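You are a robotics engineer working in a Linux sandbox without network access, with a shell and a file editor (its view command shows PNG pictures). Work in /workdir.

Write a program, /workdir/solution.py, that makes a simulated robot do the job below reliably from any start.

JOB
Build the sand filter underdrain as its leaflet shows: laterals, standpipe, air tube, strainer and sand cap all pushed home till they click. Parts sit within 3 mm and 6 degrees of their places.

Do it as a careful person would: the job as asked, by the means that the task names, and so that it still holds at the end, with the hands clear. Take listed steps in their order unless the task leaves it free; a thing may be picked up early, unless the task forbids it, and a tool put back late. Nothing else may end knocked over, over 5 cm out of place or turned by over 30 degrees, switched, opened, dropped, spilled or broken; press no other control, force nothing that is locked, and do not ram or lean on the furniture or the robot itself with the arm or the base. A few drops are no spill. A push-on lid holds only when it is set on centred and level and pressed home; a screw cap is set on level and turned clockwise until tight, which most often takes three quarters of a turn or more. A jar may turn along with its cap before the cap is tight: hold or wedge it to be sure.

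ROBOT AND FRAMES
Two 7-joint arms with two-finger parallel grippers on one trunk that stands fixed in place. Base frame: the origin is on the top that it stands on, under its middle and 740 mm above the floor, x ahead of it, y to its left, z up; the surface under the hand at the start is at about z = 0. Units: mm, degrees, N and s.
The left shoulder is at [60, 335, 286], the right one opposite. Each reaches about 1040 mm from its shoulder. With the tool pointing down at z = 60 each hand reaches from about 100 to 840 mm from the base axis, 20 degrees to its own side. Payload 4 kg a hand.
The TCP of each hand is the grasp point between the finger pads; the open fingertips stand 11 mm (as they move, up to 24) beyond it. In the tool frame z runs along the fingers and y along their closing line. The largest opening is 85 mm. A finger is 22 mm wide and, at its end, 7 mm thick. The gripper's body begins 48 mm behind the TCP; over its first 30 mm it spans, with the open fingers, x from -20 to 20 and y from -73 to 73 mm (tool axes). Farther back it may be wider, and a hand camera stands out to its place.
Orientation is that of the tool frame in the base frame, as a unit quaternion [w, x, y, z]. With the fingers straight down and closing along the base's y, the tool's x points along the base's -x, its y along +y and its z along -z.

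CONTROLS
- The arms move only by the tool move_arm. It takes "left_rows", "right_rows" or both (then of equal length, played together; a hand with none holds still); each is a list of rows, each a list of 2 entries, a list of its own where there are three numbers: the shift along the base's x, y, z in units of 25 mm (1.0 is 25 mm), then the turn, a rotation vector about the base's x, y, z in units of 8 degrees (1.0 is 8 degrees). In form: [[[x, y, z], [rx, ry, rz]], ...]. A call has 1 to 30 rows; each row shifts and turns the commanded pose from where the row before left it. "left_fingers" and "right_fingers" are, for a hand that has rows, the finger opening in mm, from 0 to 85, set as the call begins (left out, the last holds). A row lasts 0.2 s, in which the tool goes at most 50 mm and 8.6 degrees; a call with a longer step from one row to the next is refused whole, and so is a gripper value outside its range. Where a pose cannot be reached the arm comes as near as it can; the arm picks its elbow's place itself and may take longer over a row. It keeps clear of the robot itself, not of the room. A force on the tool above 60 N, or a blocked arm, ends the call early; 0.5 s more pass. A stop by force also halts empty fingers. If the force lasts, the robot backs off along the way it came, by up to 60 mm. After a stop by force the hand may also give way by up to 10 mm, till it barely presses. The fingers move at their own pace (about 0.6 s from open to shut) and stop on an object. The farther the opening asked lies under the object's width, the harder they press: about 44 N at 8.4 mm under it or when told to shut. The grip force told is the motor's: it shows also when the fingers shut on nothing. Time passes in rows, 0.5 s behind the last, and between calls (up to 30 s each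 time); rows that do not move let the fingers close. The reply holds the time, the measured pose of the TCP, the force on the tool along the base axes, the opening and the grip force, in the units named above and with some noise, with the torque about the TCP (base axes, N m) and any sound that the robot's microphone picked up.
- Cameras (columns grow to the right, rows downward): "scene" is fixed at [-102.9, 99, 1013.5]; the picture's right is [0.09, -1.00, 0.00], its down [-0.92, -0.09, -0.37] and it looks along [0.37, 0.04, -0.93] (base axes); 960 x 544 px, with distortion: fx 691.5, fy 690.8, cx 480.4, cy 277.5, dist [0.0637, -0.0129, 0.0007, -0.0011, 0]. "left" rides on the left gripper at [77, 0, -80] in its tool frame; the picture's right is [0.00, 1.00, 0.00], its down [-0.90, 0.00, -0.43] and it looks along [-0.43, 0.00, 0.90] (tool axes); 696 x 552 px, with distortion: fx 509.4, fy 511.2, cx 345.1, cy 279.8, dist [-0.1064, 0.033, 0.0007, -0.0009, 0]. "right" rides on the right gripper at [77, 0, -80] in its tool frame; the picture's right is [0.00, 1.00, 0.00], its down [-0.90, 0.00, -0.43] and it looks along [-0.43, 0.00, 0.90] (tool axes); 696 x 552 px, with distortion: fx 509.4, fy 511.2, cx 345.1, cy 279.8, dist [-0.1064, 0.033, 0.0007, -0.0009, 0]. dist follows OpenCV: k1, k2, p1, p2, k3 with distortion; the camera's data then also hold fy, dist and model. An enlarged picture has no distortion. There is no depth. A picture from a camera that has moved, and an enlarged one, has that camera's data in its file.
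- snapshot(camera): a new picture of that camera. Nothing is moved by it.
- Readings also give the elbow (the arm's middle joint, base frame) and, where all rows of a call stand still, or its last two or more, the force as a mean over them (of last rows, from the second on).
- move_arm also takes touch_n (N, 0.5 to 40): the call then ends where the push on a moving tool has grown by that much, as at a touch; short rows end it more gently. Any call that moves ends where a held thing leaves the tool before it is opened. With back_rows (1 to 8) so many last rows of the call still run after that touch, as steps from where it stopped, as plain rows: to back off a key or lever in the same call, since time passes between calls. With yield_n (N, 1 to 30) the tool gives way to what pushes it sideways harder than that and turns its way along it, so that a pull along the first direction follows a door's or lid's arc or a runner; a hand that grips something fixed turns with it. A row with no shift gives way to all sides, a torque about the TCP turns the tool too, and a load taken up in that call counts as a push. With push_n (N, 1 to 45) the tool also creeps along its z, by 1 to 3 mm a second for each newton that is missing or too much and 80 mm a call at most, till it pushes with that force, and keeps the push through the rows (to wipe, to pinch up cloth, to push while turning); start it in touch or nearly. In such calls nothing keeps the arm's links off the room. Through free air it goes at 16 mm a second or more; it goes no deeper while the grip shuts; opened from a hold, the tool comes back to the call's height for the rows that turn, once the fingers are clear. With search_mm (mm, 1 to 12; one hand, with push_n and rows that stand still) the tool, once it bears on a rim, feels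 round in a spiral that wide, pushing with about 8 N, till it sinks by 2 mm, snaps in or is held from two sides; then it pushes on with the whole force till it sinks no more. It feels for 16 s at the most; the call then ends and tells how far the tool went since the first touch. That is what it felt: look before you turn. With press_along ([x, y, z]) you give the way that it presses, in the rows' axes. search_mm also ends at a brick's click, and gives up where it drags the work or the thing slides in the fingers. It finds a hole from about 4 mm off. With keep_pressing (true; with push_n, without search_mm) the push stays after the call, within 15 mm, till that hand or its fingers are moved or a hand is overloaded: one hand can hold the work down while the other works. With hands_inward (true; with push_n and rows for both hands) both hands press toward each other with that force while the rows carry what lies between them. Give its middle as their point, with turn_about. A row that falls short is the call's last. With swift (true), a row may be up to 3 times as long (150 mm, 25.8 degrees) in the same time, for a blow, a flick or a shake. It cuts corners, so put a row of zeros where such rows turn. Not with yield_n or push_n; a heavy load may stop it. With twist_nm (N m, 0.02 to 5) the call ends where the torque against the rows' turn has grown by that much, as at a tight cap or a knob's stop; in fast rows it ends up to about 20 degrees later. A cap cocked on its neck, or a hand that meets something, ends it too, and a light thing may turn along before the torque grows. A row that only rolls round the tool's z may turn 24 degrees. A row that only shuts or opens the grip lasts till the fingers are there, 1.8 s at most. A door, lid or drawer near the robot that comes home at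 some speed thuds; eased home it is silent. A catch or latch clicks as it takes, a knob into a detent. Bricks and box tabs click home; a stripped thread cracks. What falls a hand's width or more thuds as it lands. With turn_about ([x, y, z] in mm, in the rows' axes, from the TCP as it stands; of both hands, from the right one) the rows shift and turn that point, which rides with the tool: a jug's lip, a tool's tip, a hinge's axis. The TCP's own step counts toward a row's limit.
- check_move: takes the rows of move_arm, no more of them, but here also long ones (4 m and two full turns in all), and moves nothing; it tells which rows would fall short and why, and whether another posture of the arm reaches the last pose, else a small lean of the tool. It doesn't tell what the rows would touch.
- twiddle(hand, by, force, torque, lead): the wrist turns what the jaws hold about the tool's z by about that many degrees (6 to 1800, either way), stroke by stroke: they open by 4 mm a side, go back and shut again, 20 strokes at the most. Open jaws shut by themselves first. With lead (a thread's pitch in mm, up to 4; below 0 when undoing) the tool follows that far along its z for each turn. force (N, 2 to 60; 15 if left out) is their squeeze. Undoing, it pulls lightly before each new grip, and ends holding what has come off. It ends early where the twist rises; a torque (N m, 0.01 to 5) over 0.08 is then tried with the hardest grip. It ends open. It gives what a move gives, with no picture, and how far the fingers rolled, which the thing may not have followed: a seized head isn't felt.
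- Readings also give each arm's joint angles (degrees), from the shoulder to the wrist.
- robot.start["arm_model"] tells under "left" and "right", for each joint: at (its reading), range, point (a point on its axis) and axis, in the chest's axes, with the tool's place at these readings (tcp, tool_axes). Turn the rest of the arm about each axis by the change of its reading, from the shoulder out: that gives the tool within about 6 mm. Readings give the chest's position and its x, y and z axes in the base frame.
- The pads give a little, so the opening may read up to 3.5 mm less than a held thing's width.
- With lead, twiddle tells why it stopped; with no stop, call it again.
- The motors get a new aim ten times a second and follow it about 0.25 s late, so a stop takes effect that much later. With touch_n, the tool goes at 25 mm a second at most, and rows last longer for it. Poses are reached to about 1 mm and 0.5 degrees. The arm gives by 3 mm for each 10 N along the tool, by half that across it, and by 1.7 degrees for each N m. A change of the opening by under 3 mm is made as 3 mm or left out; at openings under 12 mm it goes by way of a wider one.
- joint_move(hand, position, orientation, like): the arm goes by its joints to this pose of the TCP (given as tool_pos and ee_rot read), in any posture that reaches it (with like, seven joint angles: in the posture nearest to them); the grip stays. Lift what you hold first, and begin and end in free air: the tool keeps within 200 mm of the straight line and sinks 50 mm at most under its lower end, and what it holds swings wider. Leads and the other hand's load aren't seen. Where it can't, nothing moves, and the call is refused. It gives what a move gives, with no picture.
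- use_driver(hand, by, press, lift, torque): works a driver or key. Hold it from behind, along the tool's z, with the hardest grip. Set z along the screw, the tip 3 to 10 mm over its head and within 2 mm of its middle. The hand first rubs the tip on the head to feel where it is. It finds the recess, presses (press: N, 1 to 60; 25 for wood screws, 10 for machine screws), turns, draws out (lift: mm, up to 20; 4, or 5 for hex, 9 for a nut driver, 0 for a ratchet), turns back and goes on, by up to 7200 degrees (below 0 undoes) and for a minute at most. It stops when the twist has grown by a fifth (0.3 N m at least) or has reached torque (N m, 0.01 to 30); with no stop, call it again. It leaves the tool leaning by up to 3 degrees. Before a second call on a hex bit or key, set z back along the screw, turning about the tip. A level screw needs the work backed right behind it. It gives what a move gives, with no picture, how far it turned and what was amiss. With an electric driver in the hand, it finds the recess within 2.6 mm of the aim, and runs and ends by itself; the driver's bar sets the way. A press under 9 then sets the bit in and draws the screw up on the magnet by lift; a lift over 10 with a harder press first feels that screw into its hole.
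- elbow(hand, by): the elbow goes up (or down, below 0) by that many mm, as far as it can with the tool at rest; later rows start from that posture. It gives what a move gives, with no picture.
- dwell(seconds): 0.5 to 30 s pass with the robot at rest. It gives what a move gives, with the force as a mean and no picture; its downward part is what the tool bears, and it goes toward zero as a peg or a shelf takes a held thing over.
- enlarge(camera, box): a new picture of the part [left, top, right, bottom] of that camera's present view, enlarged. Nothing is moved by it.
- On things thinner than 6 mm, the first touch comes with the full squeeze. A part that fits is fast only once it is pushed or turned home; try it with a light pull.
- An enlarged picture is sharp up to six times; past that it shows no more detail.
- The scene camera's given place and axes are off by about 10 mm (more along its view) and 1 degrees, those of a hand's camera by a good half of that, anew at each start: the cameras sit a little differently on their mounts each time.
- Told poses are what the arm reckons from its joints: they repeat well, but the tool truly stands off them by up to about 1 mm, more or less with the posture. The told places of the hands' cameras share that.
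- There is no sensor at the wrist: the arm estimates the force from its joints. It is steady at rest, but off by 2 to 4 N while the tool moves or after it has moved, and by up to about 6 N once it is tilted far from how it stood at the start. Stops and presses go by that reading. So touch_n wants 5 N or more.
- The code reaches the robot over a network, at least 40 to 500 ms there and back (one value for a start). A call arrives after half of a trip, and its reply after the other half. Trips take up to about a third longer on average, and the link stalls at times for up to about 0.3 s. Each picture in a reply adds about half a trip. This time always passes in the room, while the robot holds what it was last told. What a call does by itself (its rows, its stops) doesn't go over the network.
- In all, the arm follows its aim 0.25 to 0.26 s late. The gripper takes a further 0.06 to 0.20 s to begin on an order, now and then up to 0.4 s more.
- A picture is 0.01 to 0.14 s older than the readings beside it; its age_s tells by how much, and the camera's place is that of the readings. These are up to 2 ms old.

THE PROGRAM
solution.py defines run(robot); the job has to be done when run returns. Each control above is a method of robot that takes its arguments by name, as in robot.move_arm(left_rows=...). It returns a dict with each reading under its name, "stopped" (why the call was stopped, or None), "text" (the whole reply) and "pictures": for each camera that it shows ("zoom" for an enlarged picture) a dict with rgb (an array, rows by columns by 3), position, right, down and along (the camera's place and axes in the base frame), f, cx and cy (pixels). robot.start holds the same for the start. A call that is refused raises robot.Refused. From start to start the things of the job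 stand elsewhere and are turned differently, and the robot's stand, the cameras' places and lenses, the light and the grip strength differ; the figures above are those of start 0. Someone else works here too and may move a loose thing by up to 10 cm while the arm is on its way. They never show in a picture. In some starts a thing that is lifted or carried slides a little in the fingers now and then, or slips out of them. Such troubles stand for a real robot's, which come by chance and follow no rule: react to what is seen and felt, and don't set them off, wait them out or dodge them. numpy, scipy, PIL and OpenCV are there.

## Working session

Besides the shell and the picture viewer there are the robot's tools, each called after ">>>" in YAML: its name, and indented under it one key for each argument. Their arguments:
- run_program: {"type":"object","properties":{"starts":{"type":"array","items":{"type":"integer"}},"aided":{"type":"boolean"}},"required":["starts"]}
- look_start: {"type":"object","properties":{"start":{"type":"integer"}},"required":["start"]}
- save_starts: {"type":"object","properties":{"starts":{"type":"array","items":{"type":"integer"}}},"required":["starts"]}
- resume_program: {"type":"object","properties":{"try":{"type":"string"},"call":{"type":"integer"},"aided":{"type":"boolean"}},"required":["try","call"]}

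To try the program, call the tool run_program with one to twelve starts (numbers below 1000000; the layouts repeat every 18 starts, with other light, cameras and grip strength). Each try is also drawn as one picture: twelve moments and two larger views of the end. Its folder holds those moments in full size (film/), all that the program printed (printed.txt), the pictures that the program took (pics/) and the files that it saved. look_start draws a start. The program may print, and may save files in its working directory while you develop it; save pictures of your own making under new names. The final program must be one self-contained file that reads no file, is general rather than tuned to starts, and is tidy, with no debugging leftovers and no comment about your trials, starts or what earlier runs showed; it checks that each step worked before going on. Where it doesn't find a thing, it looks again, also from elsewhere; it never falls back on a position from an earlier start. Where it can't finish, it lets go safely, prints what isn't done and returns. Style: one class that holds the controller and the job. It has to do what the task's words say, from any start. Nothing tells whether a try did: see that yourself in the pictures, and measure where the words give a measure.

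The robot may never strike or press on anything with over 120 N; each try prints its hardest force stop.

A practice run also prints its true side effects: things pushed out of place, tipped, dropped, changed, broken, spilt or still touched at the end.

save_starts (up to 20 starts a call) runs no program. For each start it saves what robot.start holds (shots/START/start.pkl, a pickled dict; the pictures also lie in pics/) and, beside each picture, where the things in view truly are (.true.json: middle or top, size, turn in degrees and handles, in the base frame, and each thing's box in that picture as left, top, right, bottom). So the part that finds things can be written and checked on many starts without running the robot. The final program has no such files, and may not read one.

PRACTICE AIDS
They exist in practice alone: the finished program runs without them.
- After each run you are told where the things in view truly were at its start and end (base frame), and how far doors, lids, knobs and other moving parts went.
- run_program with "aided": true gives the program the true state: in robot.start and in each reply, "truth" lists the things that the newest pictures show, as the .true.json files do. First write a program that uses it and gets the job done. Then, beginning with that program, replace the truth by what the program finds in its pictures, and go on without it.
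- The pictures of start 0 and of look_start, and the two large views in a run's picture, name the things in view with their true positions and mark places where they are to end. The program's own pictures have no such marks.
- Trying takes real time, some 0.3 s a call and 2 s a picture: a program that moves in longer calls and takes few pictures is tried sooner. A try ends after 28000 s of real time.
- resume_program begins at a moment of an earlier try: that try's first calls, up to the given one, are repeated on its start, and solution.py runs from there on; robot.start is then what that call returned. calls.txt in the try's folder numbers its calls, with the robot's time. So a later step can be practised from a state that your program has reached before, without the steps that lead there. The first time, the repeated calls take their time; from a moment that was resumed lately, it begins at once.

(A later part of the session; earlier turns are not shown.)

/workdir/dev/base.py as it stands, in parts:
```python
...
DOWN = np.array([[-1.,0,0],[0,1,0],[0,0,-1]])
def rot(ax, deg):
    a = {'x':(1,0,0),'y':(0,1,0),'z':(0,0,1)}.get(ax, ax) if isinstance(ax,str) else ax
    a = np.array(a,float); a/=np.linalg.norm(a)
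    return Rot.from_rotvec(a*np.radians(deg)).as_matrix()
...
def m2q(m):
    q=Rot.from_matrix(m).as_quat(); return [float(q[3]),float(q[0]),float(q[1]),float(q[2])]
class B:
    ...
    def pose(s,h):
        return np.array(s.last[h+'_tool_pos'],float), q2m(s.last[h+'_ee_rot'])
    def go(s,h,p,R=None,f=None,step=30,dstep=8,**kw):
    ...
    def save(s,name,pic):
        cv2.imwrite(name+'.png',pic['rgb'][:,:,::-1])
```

>>> run_program:
  starts: [0]
  aided: true

```text
start 0: the program ran to its end; ended at 4 s after 5 calls; force stops 0; side effects: none; picture: runs/003_start0/film.png
truly, at the start (base frame, mm): tube brace middle [208.0, 89.0, 15.0], turned -62.0 degrees; diffuser basket middle [434.0, -24.0, 34.0], turned 149.0 degrees; slotted lateral middle [212.0, 352.0, 27.0], turned 0.0 degrees; slotted lateral middle [264.0, 352.0, 27.0], turned 0.0 degrees; slotted lateral middle [316.0, 352.0, 27.0], turned 0.0 degrees; slotted lateral middle [368.0, 352.0, 27.0], turned 0.0 degrees; slotted lateral middle [420.0, 352.0, 27.0], turned 0.0 degrees; slotted lateral middle [472.0, 352.0, 27.0], turned 0.0 degrees; grey standpipe middle [320.0, -172.0, 31.0], turned -90.0 degrees; air tube middle [489.0, -66.0, 27.0], turned 180.0 degrees; air strainer middle [484.0, 167.0, 17.0], turned -103.0 degrees; sand cap middle [213.0, 190.0, 18.0], turned -81.0 degrees; underdrain hub middle [320.0, 110.0, 44.0], turned -90.0 degrees; underdrain board middle [340.0, 110.0, 14.0], turned -90.0 degrees; underdrain leaflet middle [619.0, 10.0, 133.0], turned -90.0 degrees; vacuum head leaflet middle [619.0, 440.0, 133.0], turned -90.0 degrees
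truly, at the end (base frame, mm): tube brace middle [208.0, 89.0, 15.0], turned -62.0 degrees; diffuser basket middle [434.0, -24.0, 34.0], turned 149.0 degrees; slotted lateral middle [212.0, 352.0, 27.0], turned 0.0 degrees; slotted lateral middle [264.0, 352.0, 27.0], turned 0.0 degrees; slotted lateral middle [316.0, 352.0, 27.0], turned 0.0 degrees; slotted lateral middle [368.0, 352.0, 27.0], turned 0.0 degrees; slotted lateral middle [420.0, 352.0, 27.0], turned 0.0 degrees; slotted lateral middle [472.0, 352.0, 27.0], turned 0.0 degrees; grey standpipe middle [320.0, -172.0, 31.0], turned -90.0 degrees; air tube middle [489.0, -66.0, 27.0], turned 180.0 degrees; air strainer middle [484.0, 167.0, 17.0], turned -103.0 degrees; sand cap middle [213.0, 190.0, 18.0], turned -81.0 degrees; underdrain hub middle [320.0, 110.0, 44.0], turned -90.0 degrees; underdrain board middle [340.0, 110.0, 14.0], turned -90.0 degrees; vacuum head leaflet middle [619.0, 440.0, 133.0], turned -90.0 degrees; orange swim shorts middle [360.0, 623.0, 9.0], its own corners (two of the hem, then the upper outer ends) [[422.0, 441.0, 4.0], [436.0, 461.0, 13.0], [514.0, 575.0, 2.0], [514.0, 564.0, 14.0]], the middle of its top edge [518.0, 754.0, 17.0], 33% lying open
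/workdir/runs/003_start0 True
time_s: 1.6
left_tool_pos: [379.3, 499.8, 330.6]
left_ee_rot: [0.0, 0.001, 1.0, 0.0]
left_force: [0.0, -0.1, 0.3]
left_wrist_torque: [0.02, -0.06, 0.01]
left_width: 85.2
left_finger_force: 0.1
left_joint angles: [1.1, 7.5, 33.9, 95.2, -4.2, 78.5, -146.5]
left_elbow: [118.0, 335.0, 702.9]
right_tool_pos: [390.2, 10.1, 300.3]
right_ee_rot: [0.219, 0.001, 0.976, 0.0]
right_force: [-1.8, -0.2, -1.6]
right_wrist_torque: [0.03, -0.29, -0.09]
right_width: 85.2
right_finger_force: 0.1
right_joint angles: [61.3, 13.8, 2.2, 97.4, 25.1, 57.9, 109.1]
right_elbow: [113.1, -244.2, 694.0]
right joints allow a turn about the tool's z of: [340.0, -70.0]
chest position: [-0.1, 0.0, 285.7]
chest axes: [[1.0, 0.0, 0.0], [0.0, 1.0, 0.0], [0.0, 0.0, 1.0]]
dict_keys(['stopped', 'text', 'time_s', 'left_tool_pos', 'left_ee_rot', 'left_force', 'left_wrist_torque', 'left_width', 'left_finger_force', 'left_joint angles', 'left_elbow', 'right_tool_pos', 'right_ee_rot', 'right_force', 'right_wrist_torque', 'right_width', 'right_finger_force', 'right_joint angles', 'right_elbow', "right joints allow a turn about the tool's z of", 'chest position', 'chest axes', 'truth', 'pictures']) dict_keys([])
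taken dict_keys(['stopped', 'text', 'taken', 'truth', 'pictures'])
2.11 times; it has an f, cx and cy of its own {'position': array([219.7,  10.8, 332.5]), 'right': array([ 0.,  1., -0.]), 'down': array([0.34, 0.  , 0.94]), 'along': array([ 0.94, -0.  , -0.34]), 'f': 1076.2, 'cx': 558.6, 'cy': 505.6, 'age_s': 0.052} (549, 696, 3)
```

```bash
cd /workdir; ls runs/003_start0 runs/003_start0/pics; cat runs/003_start0/calls.txt | cut -c1-300
```

```text
runs/003_start0:
calls.txt
film
film.png
pics
printed.txt
solution.py

runs/003_start0/pics:
000_left.json
000_left.png
000_right.json
000_right.png
000_scene.json
000_scene.png
002_right.json
002_right.png
004_right.json
004_right.png
005_zoom.json
005_zoom.png
1 1.6 s move_arm
2 1.7 s snapshot
3 3.1 s move_arm
4 3.2 s snapshot
5 3.5 s enlarge
```

View /workdir/runs/003_start0/pics/004_right.png

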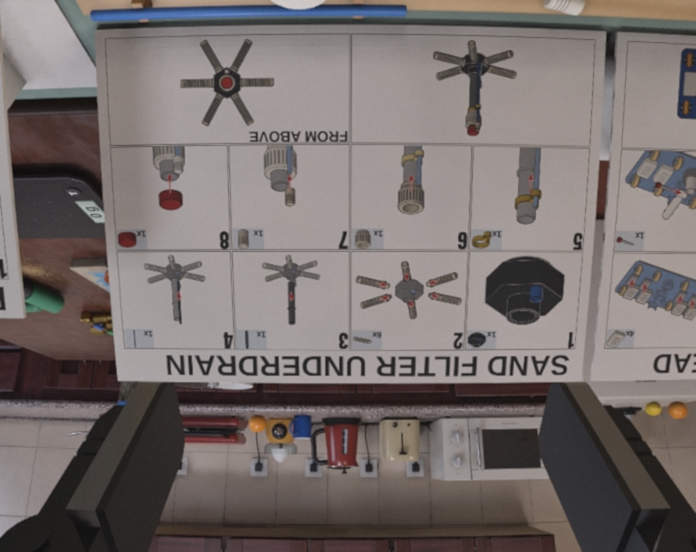

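View /workdir/runs/003_start0/pics/002_right.png

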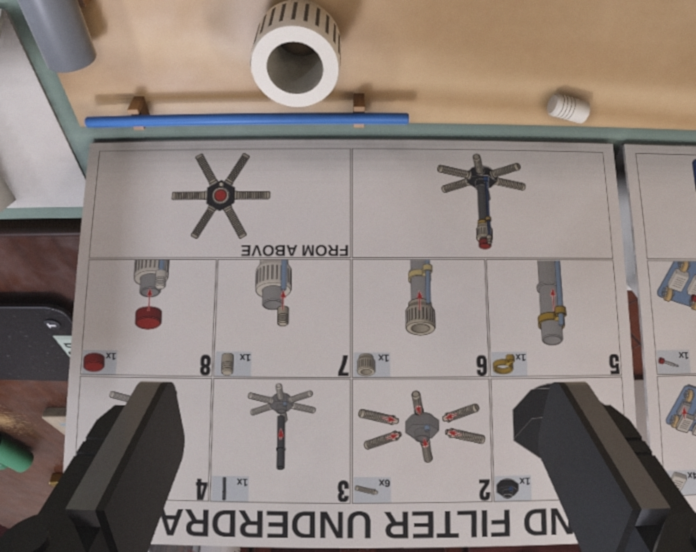

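```bash
cd /workdir; cat > solution.py <<'EOF'
import sys, os
sys.path.insert(0,'/workdir/dev')
from base import *
def proj(pic,P):
    d=np.array(P,float)-pic['position']; z=d@pic['along']
    x,y=d@pic['right']/z,d@pic['down']/z
    k=pic.get('dist',[0]*5); r2=x*x+y*y; g=1+k[0]*r2+k[1]*r2*r2
    return np.array([pic['cx']+pic['f']*x*g,pic['cy']+pic.get('fy',pic['f'])*y*g])
def run(robot):
    b=B(robot)
    r=b.go('right',[390,10,300],rot('y',-25)@DOWN)
    r=b.go('right',[330,10,330],rot('y',-45)@DOWN)
    boxes=[[470,245,592,352],[350,245,472,352],[230,245,352,352],[110,245,232,352],[470,145,592,252],[350,145,472,252],[230,145,352,252],[110,145,232,252],[410,35,540,145],[160,35,290,145]]
    ims=[robot.enlarge(camera='right',box=x)['pictures']['zoom']['rgb'][::-1,::-1] for x in boxes]
    ims=[cv2.resize(i,(600,520)) for i in ims]
    cv2.imwrite('leafA.png',np.vstack([np.hstack(ims[0:3]),np.hstack(ims[3:6])])[:,:,::-1])
    cv2.imwrite('leafB.png',np.vstack([np.hstack(ims[6:8]),np.hstack(ims[8:10])])[:,:,::-1])
    def look(name,P,R,dist,half):
        al=R@np.array([-0.43,0,0.903]); c=np.array(P)-al*dist
        b.go('right',c-R@np.array([77,0,-80]),R)
        pic=robot.snapshot(camera='right')['pictures']['right']
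        u=proj(pic,P); h=half*pic['f']/dist
        z=robot.enlarge(camera='right',box=[max(0,u[0]-h),max(0,u[1]-h),min(696,u[0]+h),min(552,u[1]+h)])['pictures']['zoom']
        b.save(name,z)
        return cv2.resize(z['rgb'],(552,552))
    T=rot('y',25)@DOWN
    o=[]
    o.append(look('hub_top',[320,110,50],T,260,70))
    o.append(look('brace',[208,89,15],T,260,45))
    o.append(look('cap',[213,190,18],T,260,40))
    o.append(look('basket',[434,-24,34],T,260,45))
    o.append(look('strainer',[484,167,17],rot('y',10)@DOWN,260,30))
    o.append(look('lat',[420,352,27],T,260,75))
    cv2.imwrite('partsA.png',np.vstack([np.hstack(o[0:3]),np.hstack(o[3:6])])[:,:,::-1])
    o=[]
    o.append(look('pipe',[320,-172,31],T,330,135))
    o.append(look('tube',[489,-66,27],rot('y',10)@DOWN,300,130))
    b.go('right',[350,0,300],DOWN)
    S=rot('z',90)@rot('y',-35)@DOWN
    o.append(look('hub_side',[320,110,50],S,330,70))
    o.append(look('basket_side',[434,-24,34],S,330,50))
    o.append(look('strainer_side',[484,167,17],S,330,30))
    o.append(look('cap_side',[213,190,18],S,400,40))
    cv2.imwrite('partsB.png',np.vstack([np.hstack(o[0:3]),np.hstack(o[3:6])])[:,:,::-1])
EOF
```

```text
(no output)
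```

>>> run_program:
  starts: [0]

```text
start 0: the program ran to its end; ended at 40 s after 49 calls; force stops 0; side effects: none; picture: runs/004_start0/film.png
truly, at the start (base frame, mm): tube brace middle [208.0, 89.0, 15.0], turned -62.0 degrees; diffuser basket middle [434.0, -24.0, 34.0], turned 149.0 degrees; slotted lateral middle [212.0, 352.0, 27.0], turned 0.0 degrees; slotted lateral middle [264.0, 352.0, 27.0], turned 0.0 degrees; slotted lateral middle [316.0, 352.0, 27.0], turned 0.0 degrees; slotted lateral middle [368.0, 352.0, 27.0], turned 0.0 degrees; slotted lateral middle [420.0, 352.0, 27.0], turned 0.0 degrees; slotted lateral middle [472.0, 352.0, 27.0], turned 0.0 degrees; grey standpipe middle [320.0, -172.0, 31.0], turned -90.0 degrees; air tube middle [489.0, -66.0, 27.0], turned 180.0 degrees; air strainer middle [484.0, 167.0, 17.0], turned -103.0 degrees; sand cap middle [213.0, 190.0, 18.0], turned -81.0 degrees; underdrain hub middle [320.0, 110.0, 44.0], turned -90.0 degrees; underdrain board middle [340.0, 110.0, 14.0], turned -90.0 degrees; underdrain leaflet middle [619.0, 10.0, 133.0], turned -90.0 degrees; vacuum head leaflet middle [619.0, 440.0, 133.0], turned -90.0 degrees
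truly, at the end (base frame, mm): tube brace middle [208.0, 89.0, 15.0], turned -62.0 degrees; diffuser basket middle [434.0, -24.0, 34.0], turned 149.0 degrees; slotted lateral middle [212.0, 352.0, 27.0], turned 0.0 degrees; slotted lateral middle [264.0, 352.0, 27.0], turned 0.0 degrees; slotted lateral middle [316.0, 352.0, 27.0], turned 0.0 degrees; slotted lateral middle [368.0, 352.0, 27.0], turned 0.0 degrees; slotted lateral middle [420.0, 352.0, 27.0], turned 0.0 degrees; slotted lateral middle [472.0, 352.0, 27.0], turned 0.0 degrees; grey standpipe middle [320.0, -172.0, 31.0], turned -90.0 degrees; air tube middle [489.0, -66.0, 27.0], turned 180.0 degrees; air strainer middle [484.0, 167.0, 17.0], turned -103.0 degrees; sand cap middle [213.0, 190.0, 18.0], turned -81.0 degrees; underdrain hub middle [320.0, 110.0, 44.0], turned -90.0 degrees; underdrain board middle [340.0, 110.0, 14.0], turned -90.0 degrees; orange swim shorts middle [360.0, 623.0, 9.0], its own corners (two of the hem, then the upper outer ends) [[422.0, 441.0, 4.0], [436.0, 461.0, 13.0], [514.0, 575.0, 2.0], [514.0, 564.0, 14.0]], the middle of its top edge [518.0, 754.0, 17.0], 33% lying open; vacuum head leaflet middle [619.0, 440.0, 133.0], turned -90.0 degrees
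```

View /workdir/runs/004_start0/leafA.png

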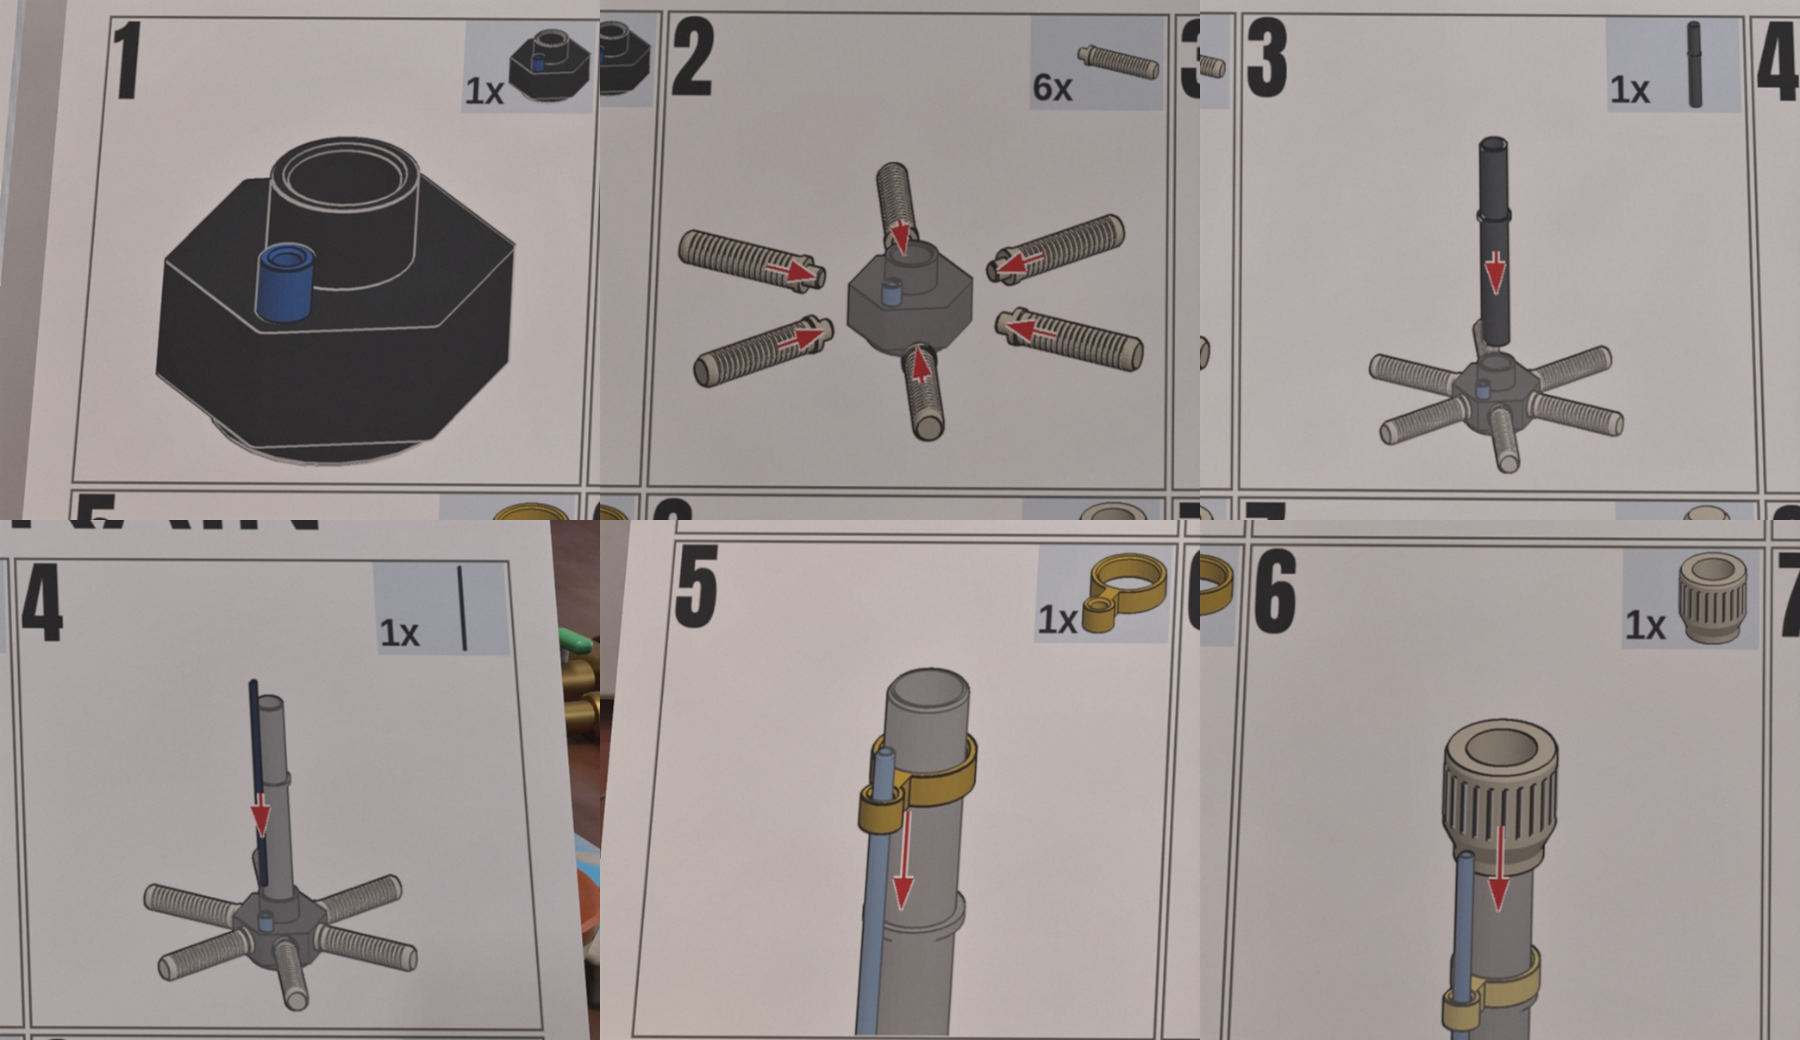

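View /workdir/runs/004_start0/leafB.png

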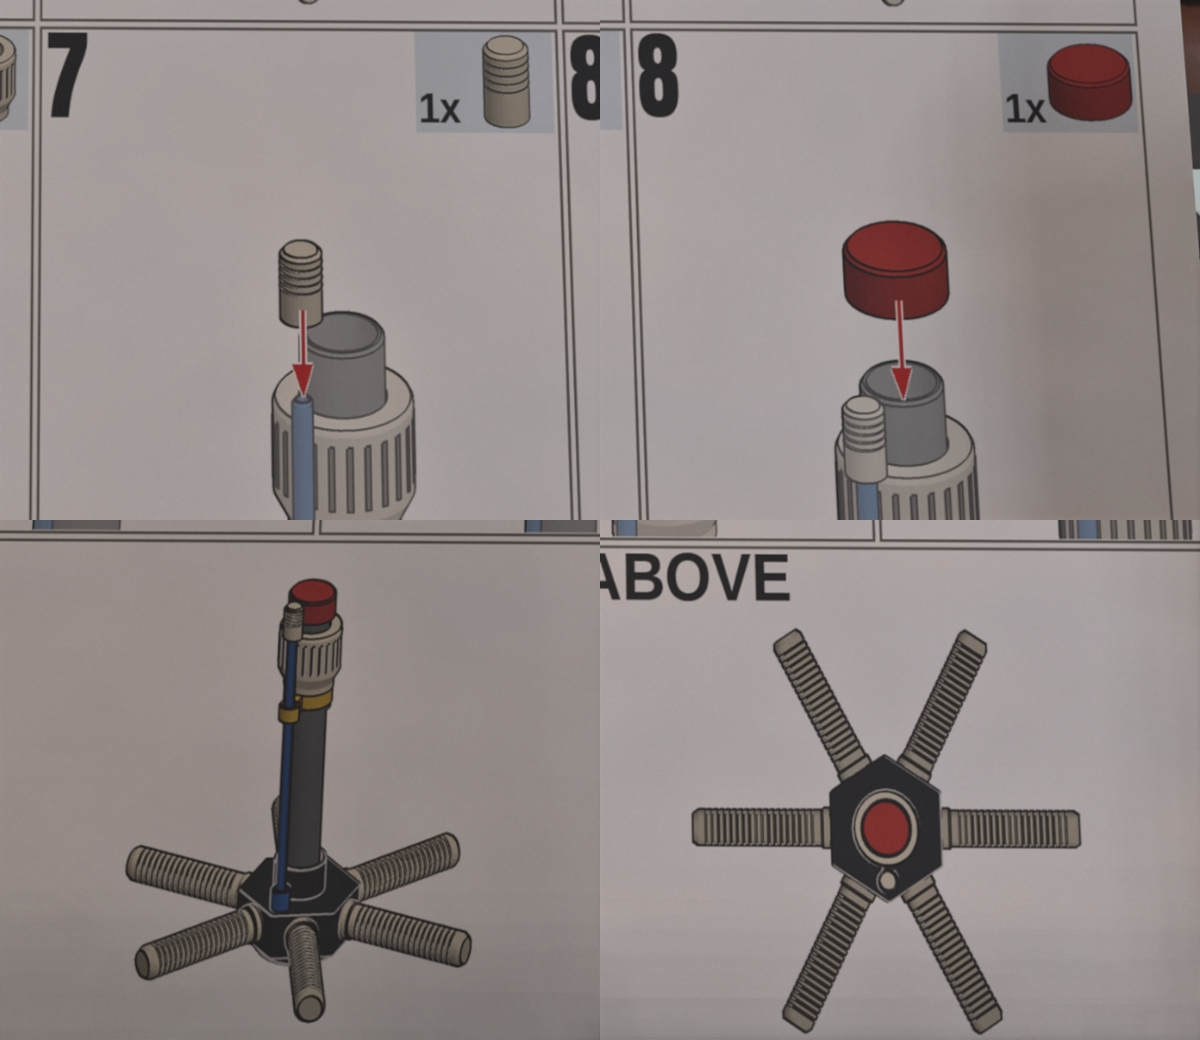

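View /workdir/runs/004_start0/partsA.png

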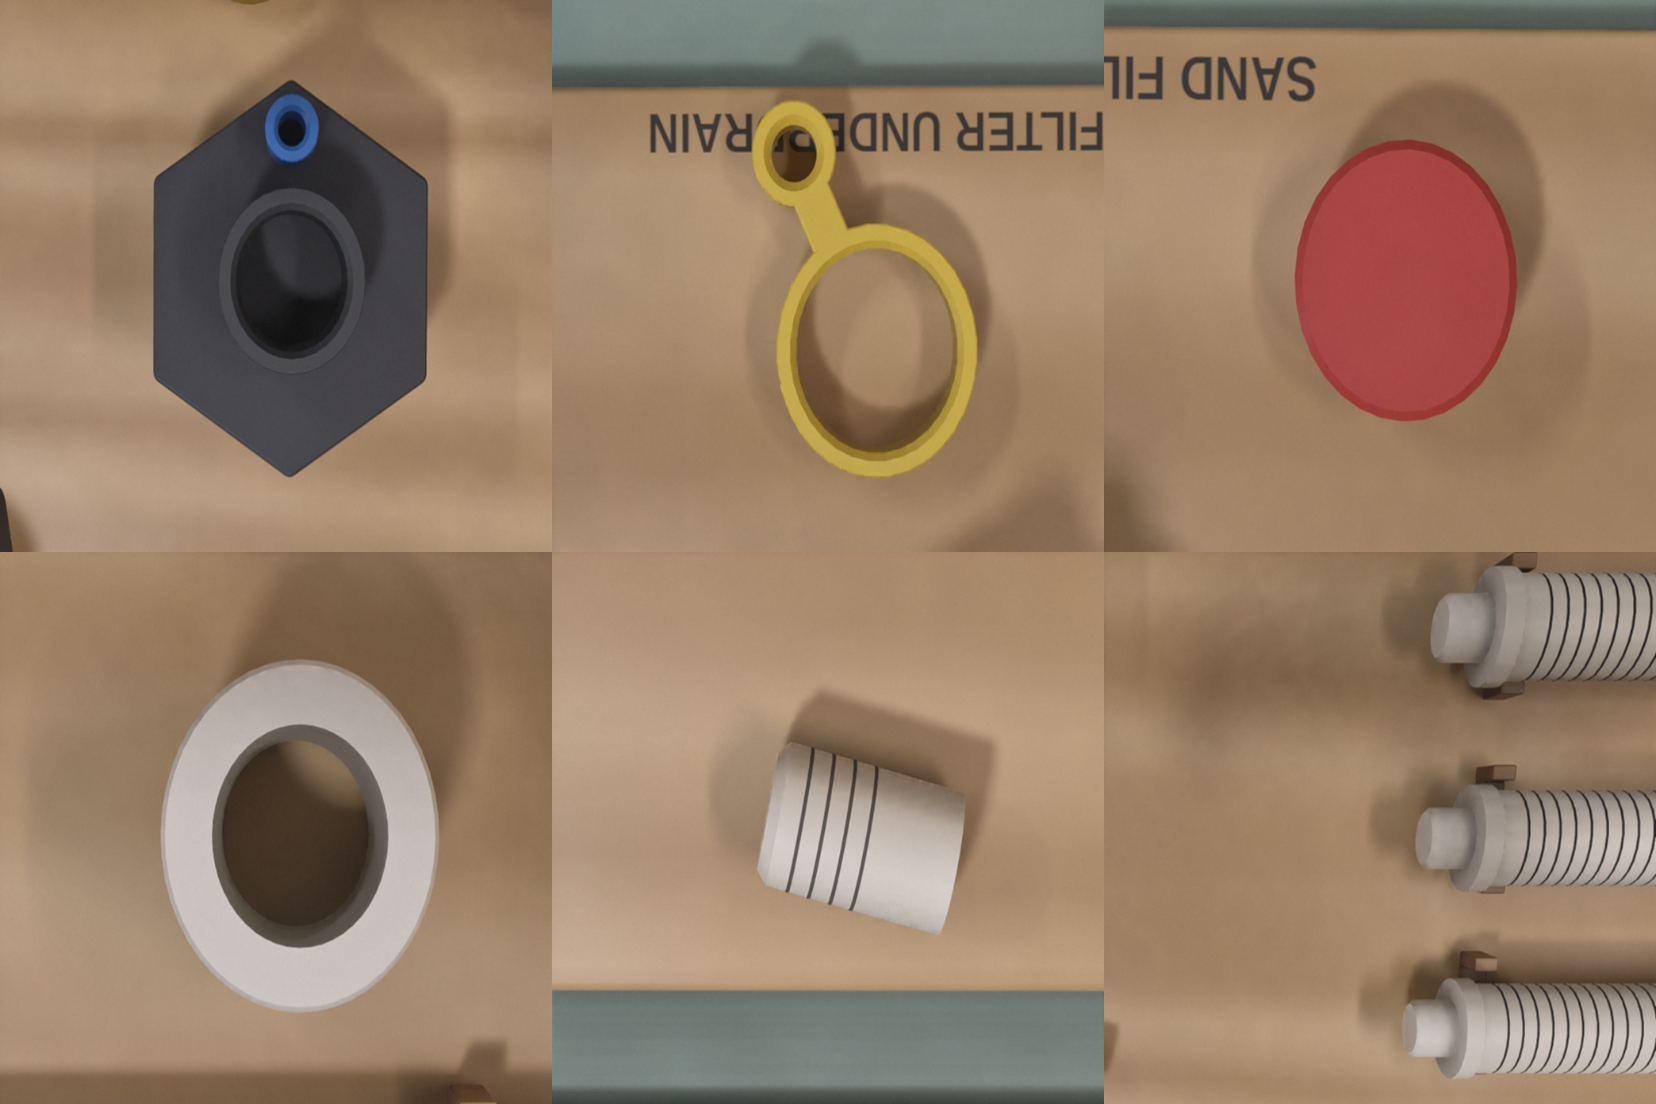

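View /workdir/runs/004_start0/partsB.png

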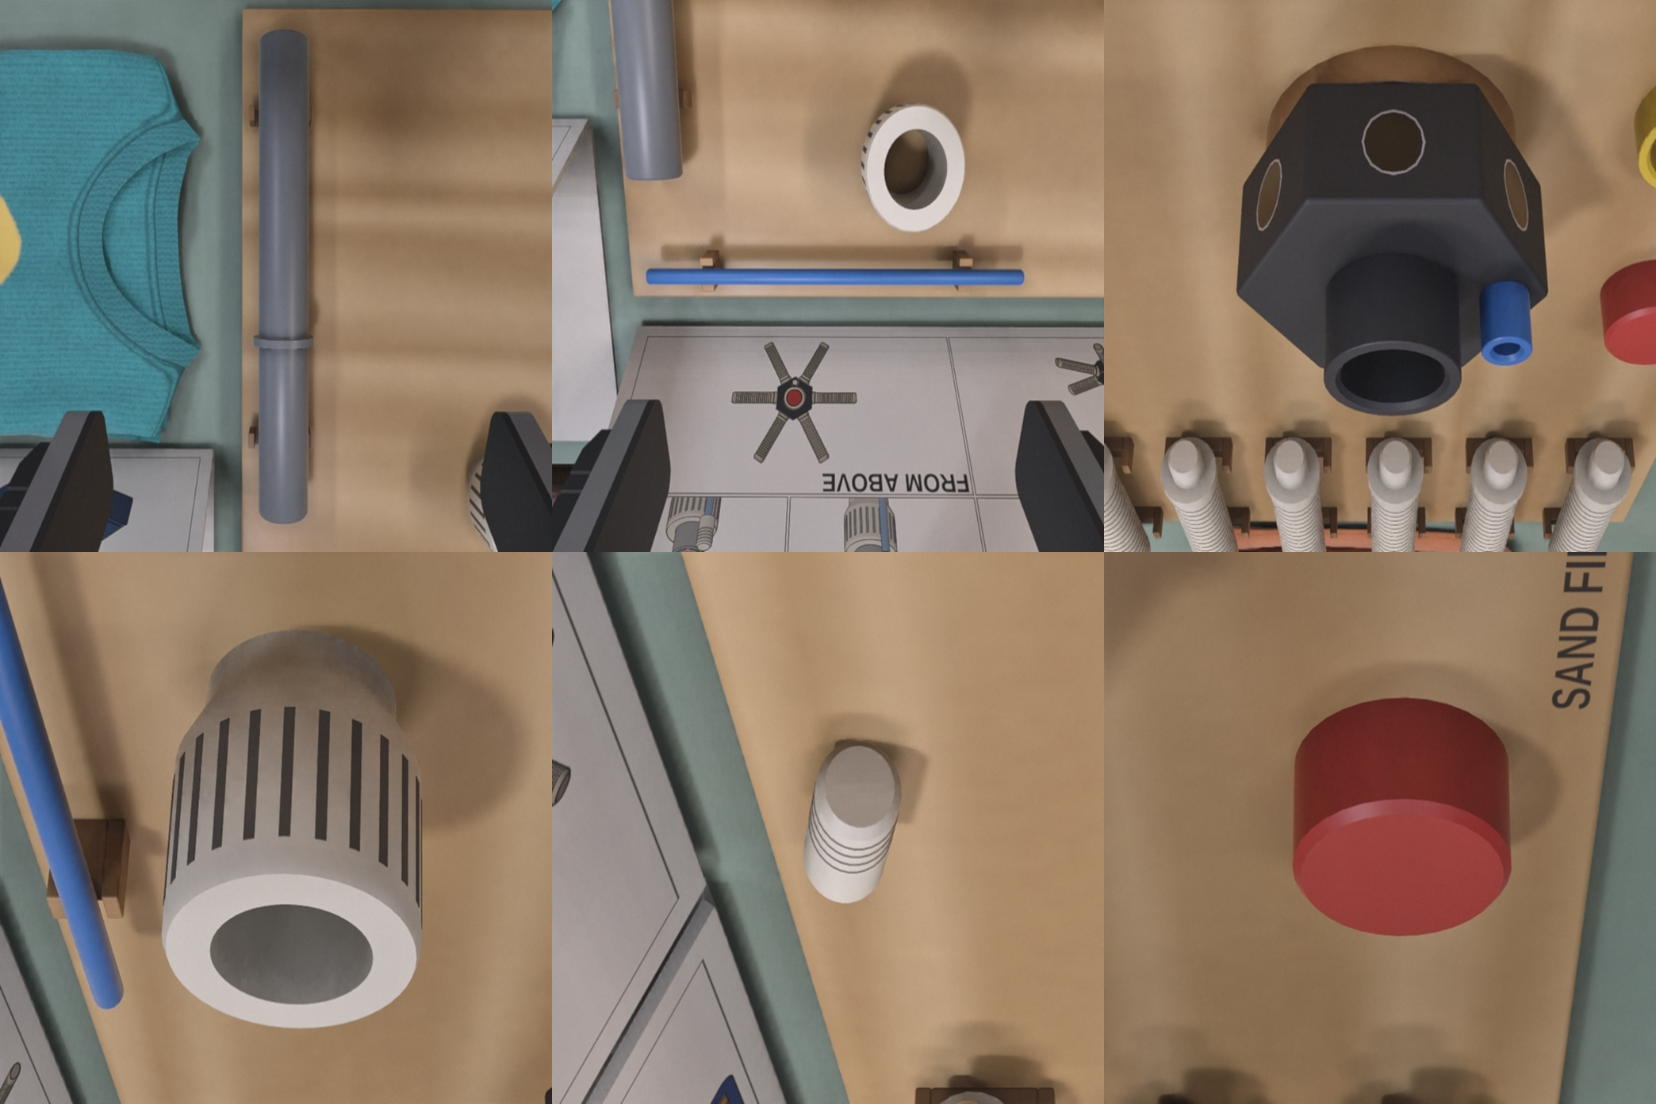

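```bash
cd /workdir; cat > dev/offl.py <<'EOF'
import json, glob, numpy as np, cv2
from scipy.spatial.transform import Rotation as Rot
from scipy.optimize import least_squares
np.set_printoptions(precision=2, suppress=True, linewidth=160)
def load(f):
    p=json.load(open(f[:-4]+'.json'))
    for k in ('position','right','down','along','dist'):
        if k in p: p[k]=np.array(p[k],float)
    p['rgb']=cv2.imread(f)[:,:,::-1].copy(); return p
class Cam:
    def __init__(s,p,corr=np.zeros(6)):
        R=np.stack([p['right'],p['down'],p['along']],1); u,_,v=np.linalg.svd(R); R=u@v
        s.R=R@Rot.from_rotvec(corr[3:],degrees=True).as_matrix(); s.p=p['position']+R@corr[:3]
        s.K=np.array([[p['f'],0,p['cx']],[0,p.get('fy',p['f']),p['cy']],[0,0,1]]); s.d=np.array(p.get('dist',np.zeros(5)),float); s.rgb=p['rgb']
    def proj(s,P):
        q=(np.atleast_2d(P)-s.p)@s.R
        return cv2.projectPoints(q.astype(float),np.zeros(3),np.zeros(3),s.K,s.d)[0][:,0]
    def ray(s,uv):
        n=cv2.undistortPoints(np.array(uv,float).reshape(-1,1,2),s.K,s.d)[:,0]
        d=np.c_[n,np.ones(len(n))]@s.R.T; return d/np.linalg.norm(d,axis=1,keepdims=True)
    def on(s,uv,ax,val):
        d=s.ray(uv); return s.p+d*((val-s.p[ax])/d[:,ax])[:,None]
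def sift_calib(files):
    ps=[load(f) for f in files]; sift=cv2.SIFT_create(3000,contrastThreshold=0.02)
    ks=[]
    for p in ps:
        m=np.full(p['rgb'].shape[:2],255,np.uint8); m[370:,:200]=0; m[370:,500:]=0
        ks.append(sift.detectAndCompute(cv2.cvtColor(p['rgb'],cv2.COLOR_RGB2GRAY),m))
    M=[]
    for i in range(len(ps)):
        for j in range(i):
            if np.linalg.norm(ps[i]['position']-ps[j]['position'])<20: continue
            mm=[a for a,b in cv2.BFMatcher().knnMatch(ks[i][1],ks[j][1],k=2) if a.distance<0.7*b.distance]
            if len(mm)>5: M.append((i,j,np.array([ks[i][0][a.queryIdx].pt for a in mm])-0.25,np.array([ks[j][0][a.trainIdx].pt for a in mm])-0.25))
    def res(x):
        cs=[Cam(p,x) for p in ps]; o=[]
        for i,j,a,b in M:
            da,db=cs[i].ray(a),cs[j].ray(b); t=cs[j].p-cs[i].p; n=np.cross(da,db)
            o.append(n@t/np.sqrt(np.sum(np.cross(da,t)**2,1)+np.sum(np.cross(db,t)**2,1))*509)
        return np.concatenate(o)
    x=np.zeros(6)
    for sc in (8,3,1,0.5): x=least_squares(res,x,loss='cauchy',f_scale=sc).x
    r=res(x); print('corr',x,len(r),np.median(abs(r)))
    return x
EOF
cd dev; python3 -c "
from offl import *
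fs=sorted(glob.glob('../runs/004_start0/pics/*_right.png'))[1:]+sorted(glob.glob('../runs/003_start0/pics/*_right.png'))[1:]
print(fs); x=sift_calib(fs); np.save('corr0.npy',x)
for f in sorted(glob.glob('../runs/004_start0/pics/*_zoom.png'))[10:]:
    p=load(f); print(f,p['rgb'].shape,p['position'],p['along'],p['f'],p['cx'],p['cy'],p.get('fy'))
"
```

```text
['../runs/004_start0/pics/015_right.png', '../runs/004_start0/pics/018_right.png', '../runs/004_start0/pics/021_right.png', '../runs/004_start0/pics/025_right.png', '../runs/004_start0/pics/028_right.png', '../runs/004_start0/pics/031_right.png', '../runs/004_start0/pics/035_right.png', '../runs/004_start0/pics/039_right.png', '../runs/004_start0/pics/044_right.png', '../runs/004_start0/pics/047_right.png', '../runs/004_start0/pics/050_right.png', '../runs/004_start0/pics/054_right.png', '../runs/003_start0/pics/002_right.png', '../runs/003_start0/pics/004_right.png']
corr [-2.7  -1.13 -1.5  -0.2  -0.18 -0.07] 4318 9.890701341777518
../runs/004_start0/pics/016_zoom.png (549, 696, 3) [317.4 109.7 308.9] [ 0.02  0.   -1.  ] 1007.4 347.1 280.0 None
../runs/004_start0/pics/019_zoom.png (549, 696, 3) [206.6  88.7 274.5] [ 0.01 -0.   -1.  ] 1581.6 339.9 278.4 None
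../runs/004_start0/pics/022_zoom.png (549, 696, 3) [211.9 190.5 277.7] [ 0.01 -0.01 -1.  ] 1781.5 343.3 277.5 None
../runs/004_start0/pics/026_zoom.png (549, 696, 3) [433.  -25.3 294. ] [ 0.01  0.   -1.  ] 1582.4 347.3 280.5 None
../runs/004_start0/pics/029_zoom.png (549, 696, 3) [414.9 168.4 266.7] [ 0.27 -0.   -0.96] 2380.6 356.7 274.1 None
../runs/004_start0/pics/032_zoom.png (549, 696, 3) [414.7 194.5 270.3] [ 0.23 -0.   -0.97] 893.0 27.7 471.9 None
../runs/004_start0/pics/036_zoom.png (549, 696, 3) [ 317.9 -170.6  360.9] [ 0.01  0.   -1.  ] 650.7 352.0 276.5 None
../runs/004_start0/pics/040_zoom.png (549, 696, 3) [411.2 -65.4 315. ] [ 0.26 -0.   -0.97] 611.3 345.9 273.5 None
../runs/004_start0/pics/045_zoom.png (549, 696, 3) [ 321.1 -176.2  213. ] [ 0.    0.87 -0.49] 1286.0 337.8 278.7 None
../runs/004_start0/pics/048_zoom.png (549, 696, 3) [ 405.1 -277.5  200.5] [ 0.    0.87 -0.49] 1800.5 515.0 387.4 None
../runs/004_start0/pics/051_zoom.png (549, 696, 3) [ 416.6 -250.2  198.3] [ 0.    0.87 -0.5 ] 3001.4 783.7 -75.3 None
../runs/004_start0/pics/055_zoom.png (549, 696, 3) [ 213.2 -158.   214.9] [ 0.    0.87 -0.49] 2748.7 336.6 276.9 None
```

```bash
cd /workdir/dev; sed -i 's/r=res(x); print(.corr.,x,len(r),np.median(abs(r)))/r=res(x); print("corr",x,len(r),np.median(abs(r)),(abs(r)<1).sum(),(abs(r)<0.3).sum())/' offl.py
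cat > meas.py <<'EOF'
from offl import *
x=np.load('corr0.npy')
D='../runs/004_start0/pics/'
def circ(c,r,ax=2,n=72):
    t=np.linspace(0,2*np.pi,n); u,v=[(1,2),(0,2),(0,1)][ax]; P=np.tile(np.array(c,float),(n,1)); P[:,u]+=r*np.cos(t); P[:,v]+=r*np.sin(t); return P
def draw(f,curves,S=2):
    c=Cam(load(D+f),x); im=cv2.resize(c.rgb,None,fx=S,fy=S,interpolation=cv2.INTER_CUBIC)
    im=(255*(im/255.)**0.6).astype(np.uint8)
    for P in curves:
        cv2.polylines(im,[np.round(((c.proj(P)+0.5)*S-0.5)*16).astype(np.int32)],False,(0,255,0),1,cv2.LINE_AA,4)
    return im[:,:,::-1]
def hexa(z):
    t=np.radians(np.arange(7)*60); return np.c_[320+50.8*np.cos(t),110+50.8*np.sin(t),np.full(7,z)]
C=[hexa(57),hexa(19),circ([320,110,79],21),circ([320,110,79],16.3),circ([284,110,75],7.5),circ([284,110,75],4.2),circ([320,66,37],10,1),circ([320,110,9],46)]
cv2.imwrite('../pics/a.png',np.hstack([draw('016_zoom.png',C)[200:900,330:1060],draw('045_zoom.png',C)[100:800,300:1150]]))
EOF
python3 meas.py
```

```text
(no output)
```

View /workdir/pics/a.png

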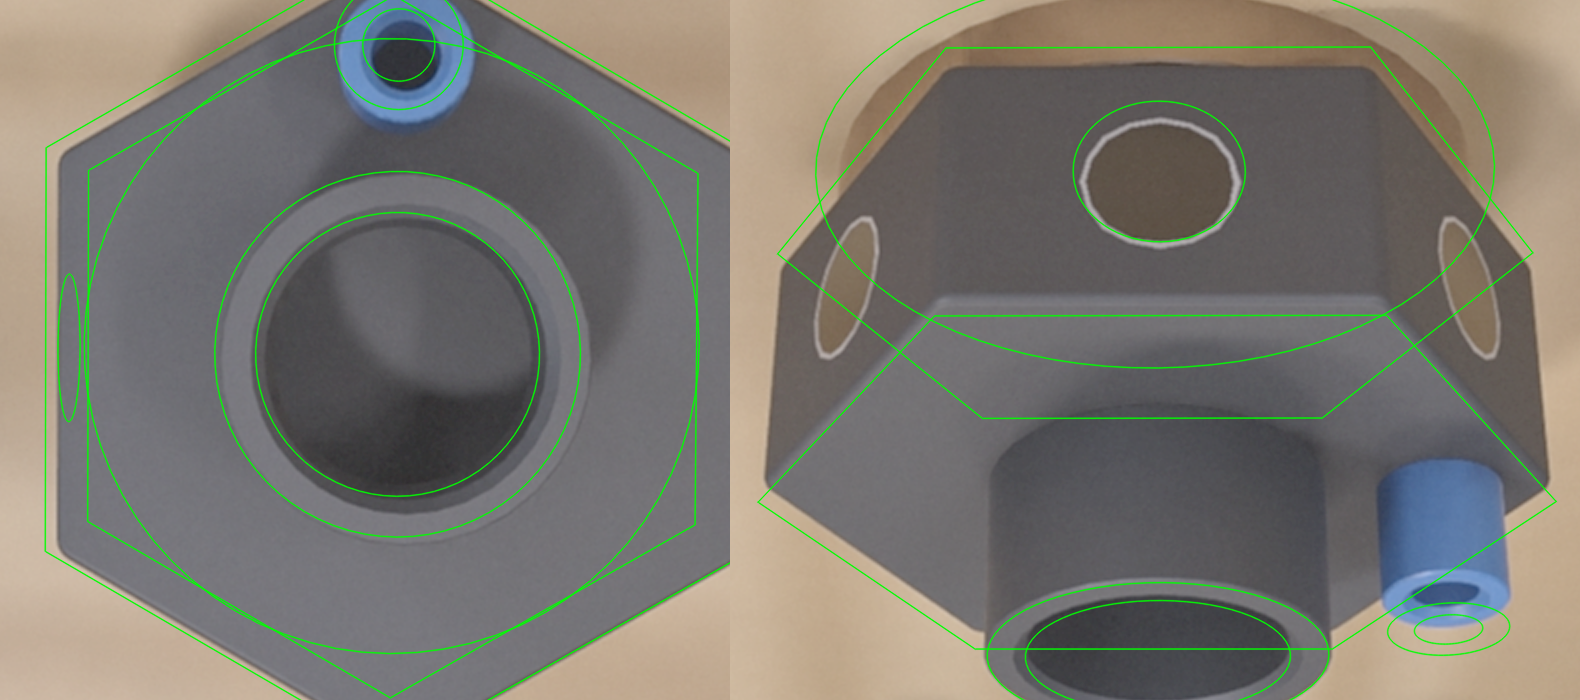

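```bash
cd /workdir; cat >> dev/base.py <<'EOF'
    def show(s,h,tag=''):
        r=s.last; p,R=s.pose(h)
        known={'stopped','text','time_s','truth','pictures','chest position','chest axes'}
        ex={k:v for k,v in r.items() if k not in known and not k.startswith(('left_','right_')) and 'allow a turn' not in k}
        print(tag,'t',r.get('time_s'),p,'z',R[:,2],'F',r[h+'_force'],'T',r[h+'_wrist_torque'],'w',r[h+'_width'],r[h+'_finger_force'],'q',np.round(r[h+'_joint angles']).astype(int),r['stopped'] or '',ex or '')
    def still(s,h,n=3,**kw):
        s.last=s.r.move_arm(**{h+'_rows':[[[0,0,0],[0,0,0]]]*n},**kw); return s.last
    def grip(s,h,w):
        s.last=s.r.move_arm(**{h+'_rows':[[[0,0,0],[0,0,0]]],h+'_fingers':w}); return s.last
    def jm(s,h,p,R,**kw):
        s.last=s.r.joint_move(hand=h,position=[float(v) for v in p],orientation=m2q(R),**kw); return s.last
    def truth(s,name,cam='scene'):
        r=s.r.snapshot(camera=cam)
        return [(t['centre'],t['yaw'],t['tilt']) for t in r['truth'] if name in t['name']] if isinstance(r['truth'],list) else [(t['centre'],t['yaw'],t['tilt']) for t in r['truth']['things'] if name in t['name']]
def yawR(psi,tilt=0):
    "tool x (camera side) toward azimuth psi; tilt>0 leans the body toward the camera side"
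    return rot('z',psi-180)@rot('y',-tilt)@DOWN
EOF
cat > solution.py <<'EOF'
import sys, os
sys.path.insert(0,'/workdir/dev')
from base import *
def run(robot):
    b=B(robot); h='left'
    print(str(robot.start['truth'])[:300])
    print(robot.check_move(left_rows=[[[0,0,0],[0,0,90/8]],[[1.6,-6,-12],[0,0,0]],[[-8,0,0],[0,0,0]]]))
    b.jm(h,[420,352,150],yawR(-90)); b.show(h,'jm')
    b.go(h,[420,352,100],yawR(-90),f=42); b.show(h)
    robot.snapshot(camera=h)
    b.go(h,[420,352,36],yawR(-90)); b.show(h)
    robot.snapshot(camera=h)
    b.grip(h,0); b.show(h,'grip')
    b.go(h,[420,352,90]); b.show(h)
    print(b.truth('lateral',h))
    b.go(h,[320,110+44+62+8,90],yawR(-90))
    b.go(h,[320,110+44+62+8,47.5],yawR(-90)); b.show(h)
    print(b.truth('lateral',h))
    for i in range(14):
        b.last=robot.move_arm(left_rows=[[[0,-2/25,0],[0,0,0]]]+[[[0,0,0],[0,0,0]]]*2); b.show(h,f'push{i}')
        if b.last['left_force'][1]>45: break
    print(b.last['text'])
    print(b.truth('lateral',h))
    b.grip(h,42); b.show(h)
    print(b.truth('lateral',h))
    b.go(h,[320,216,150])
    print(b.truth('',h))
EOF
```

```text
(no output)
```

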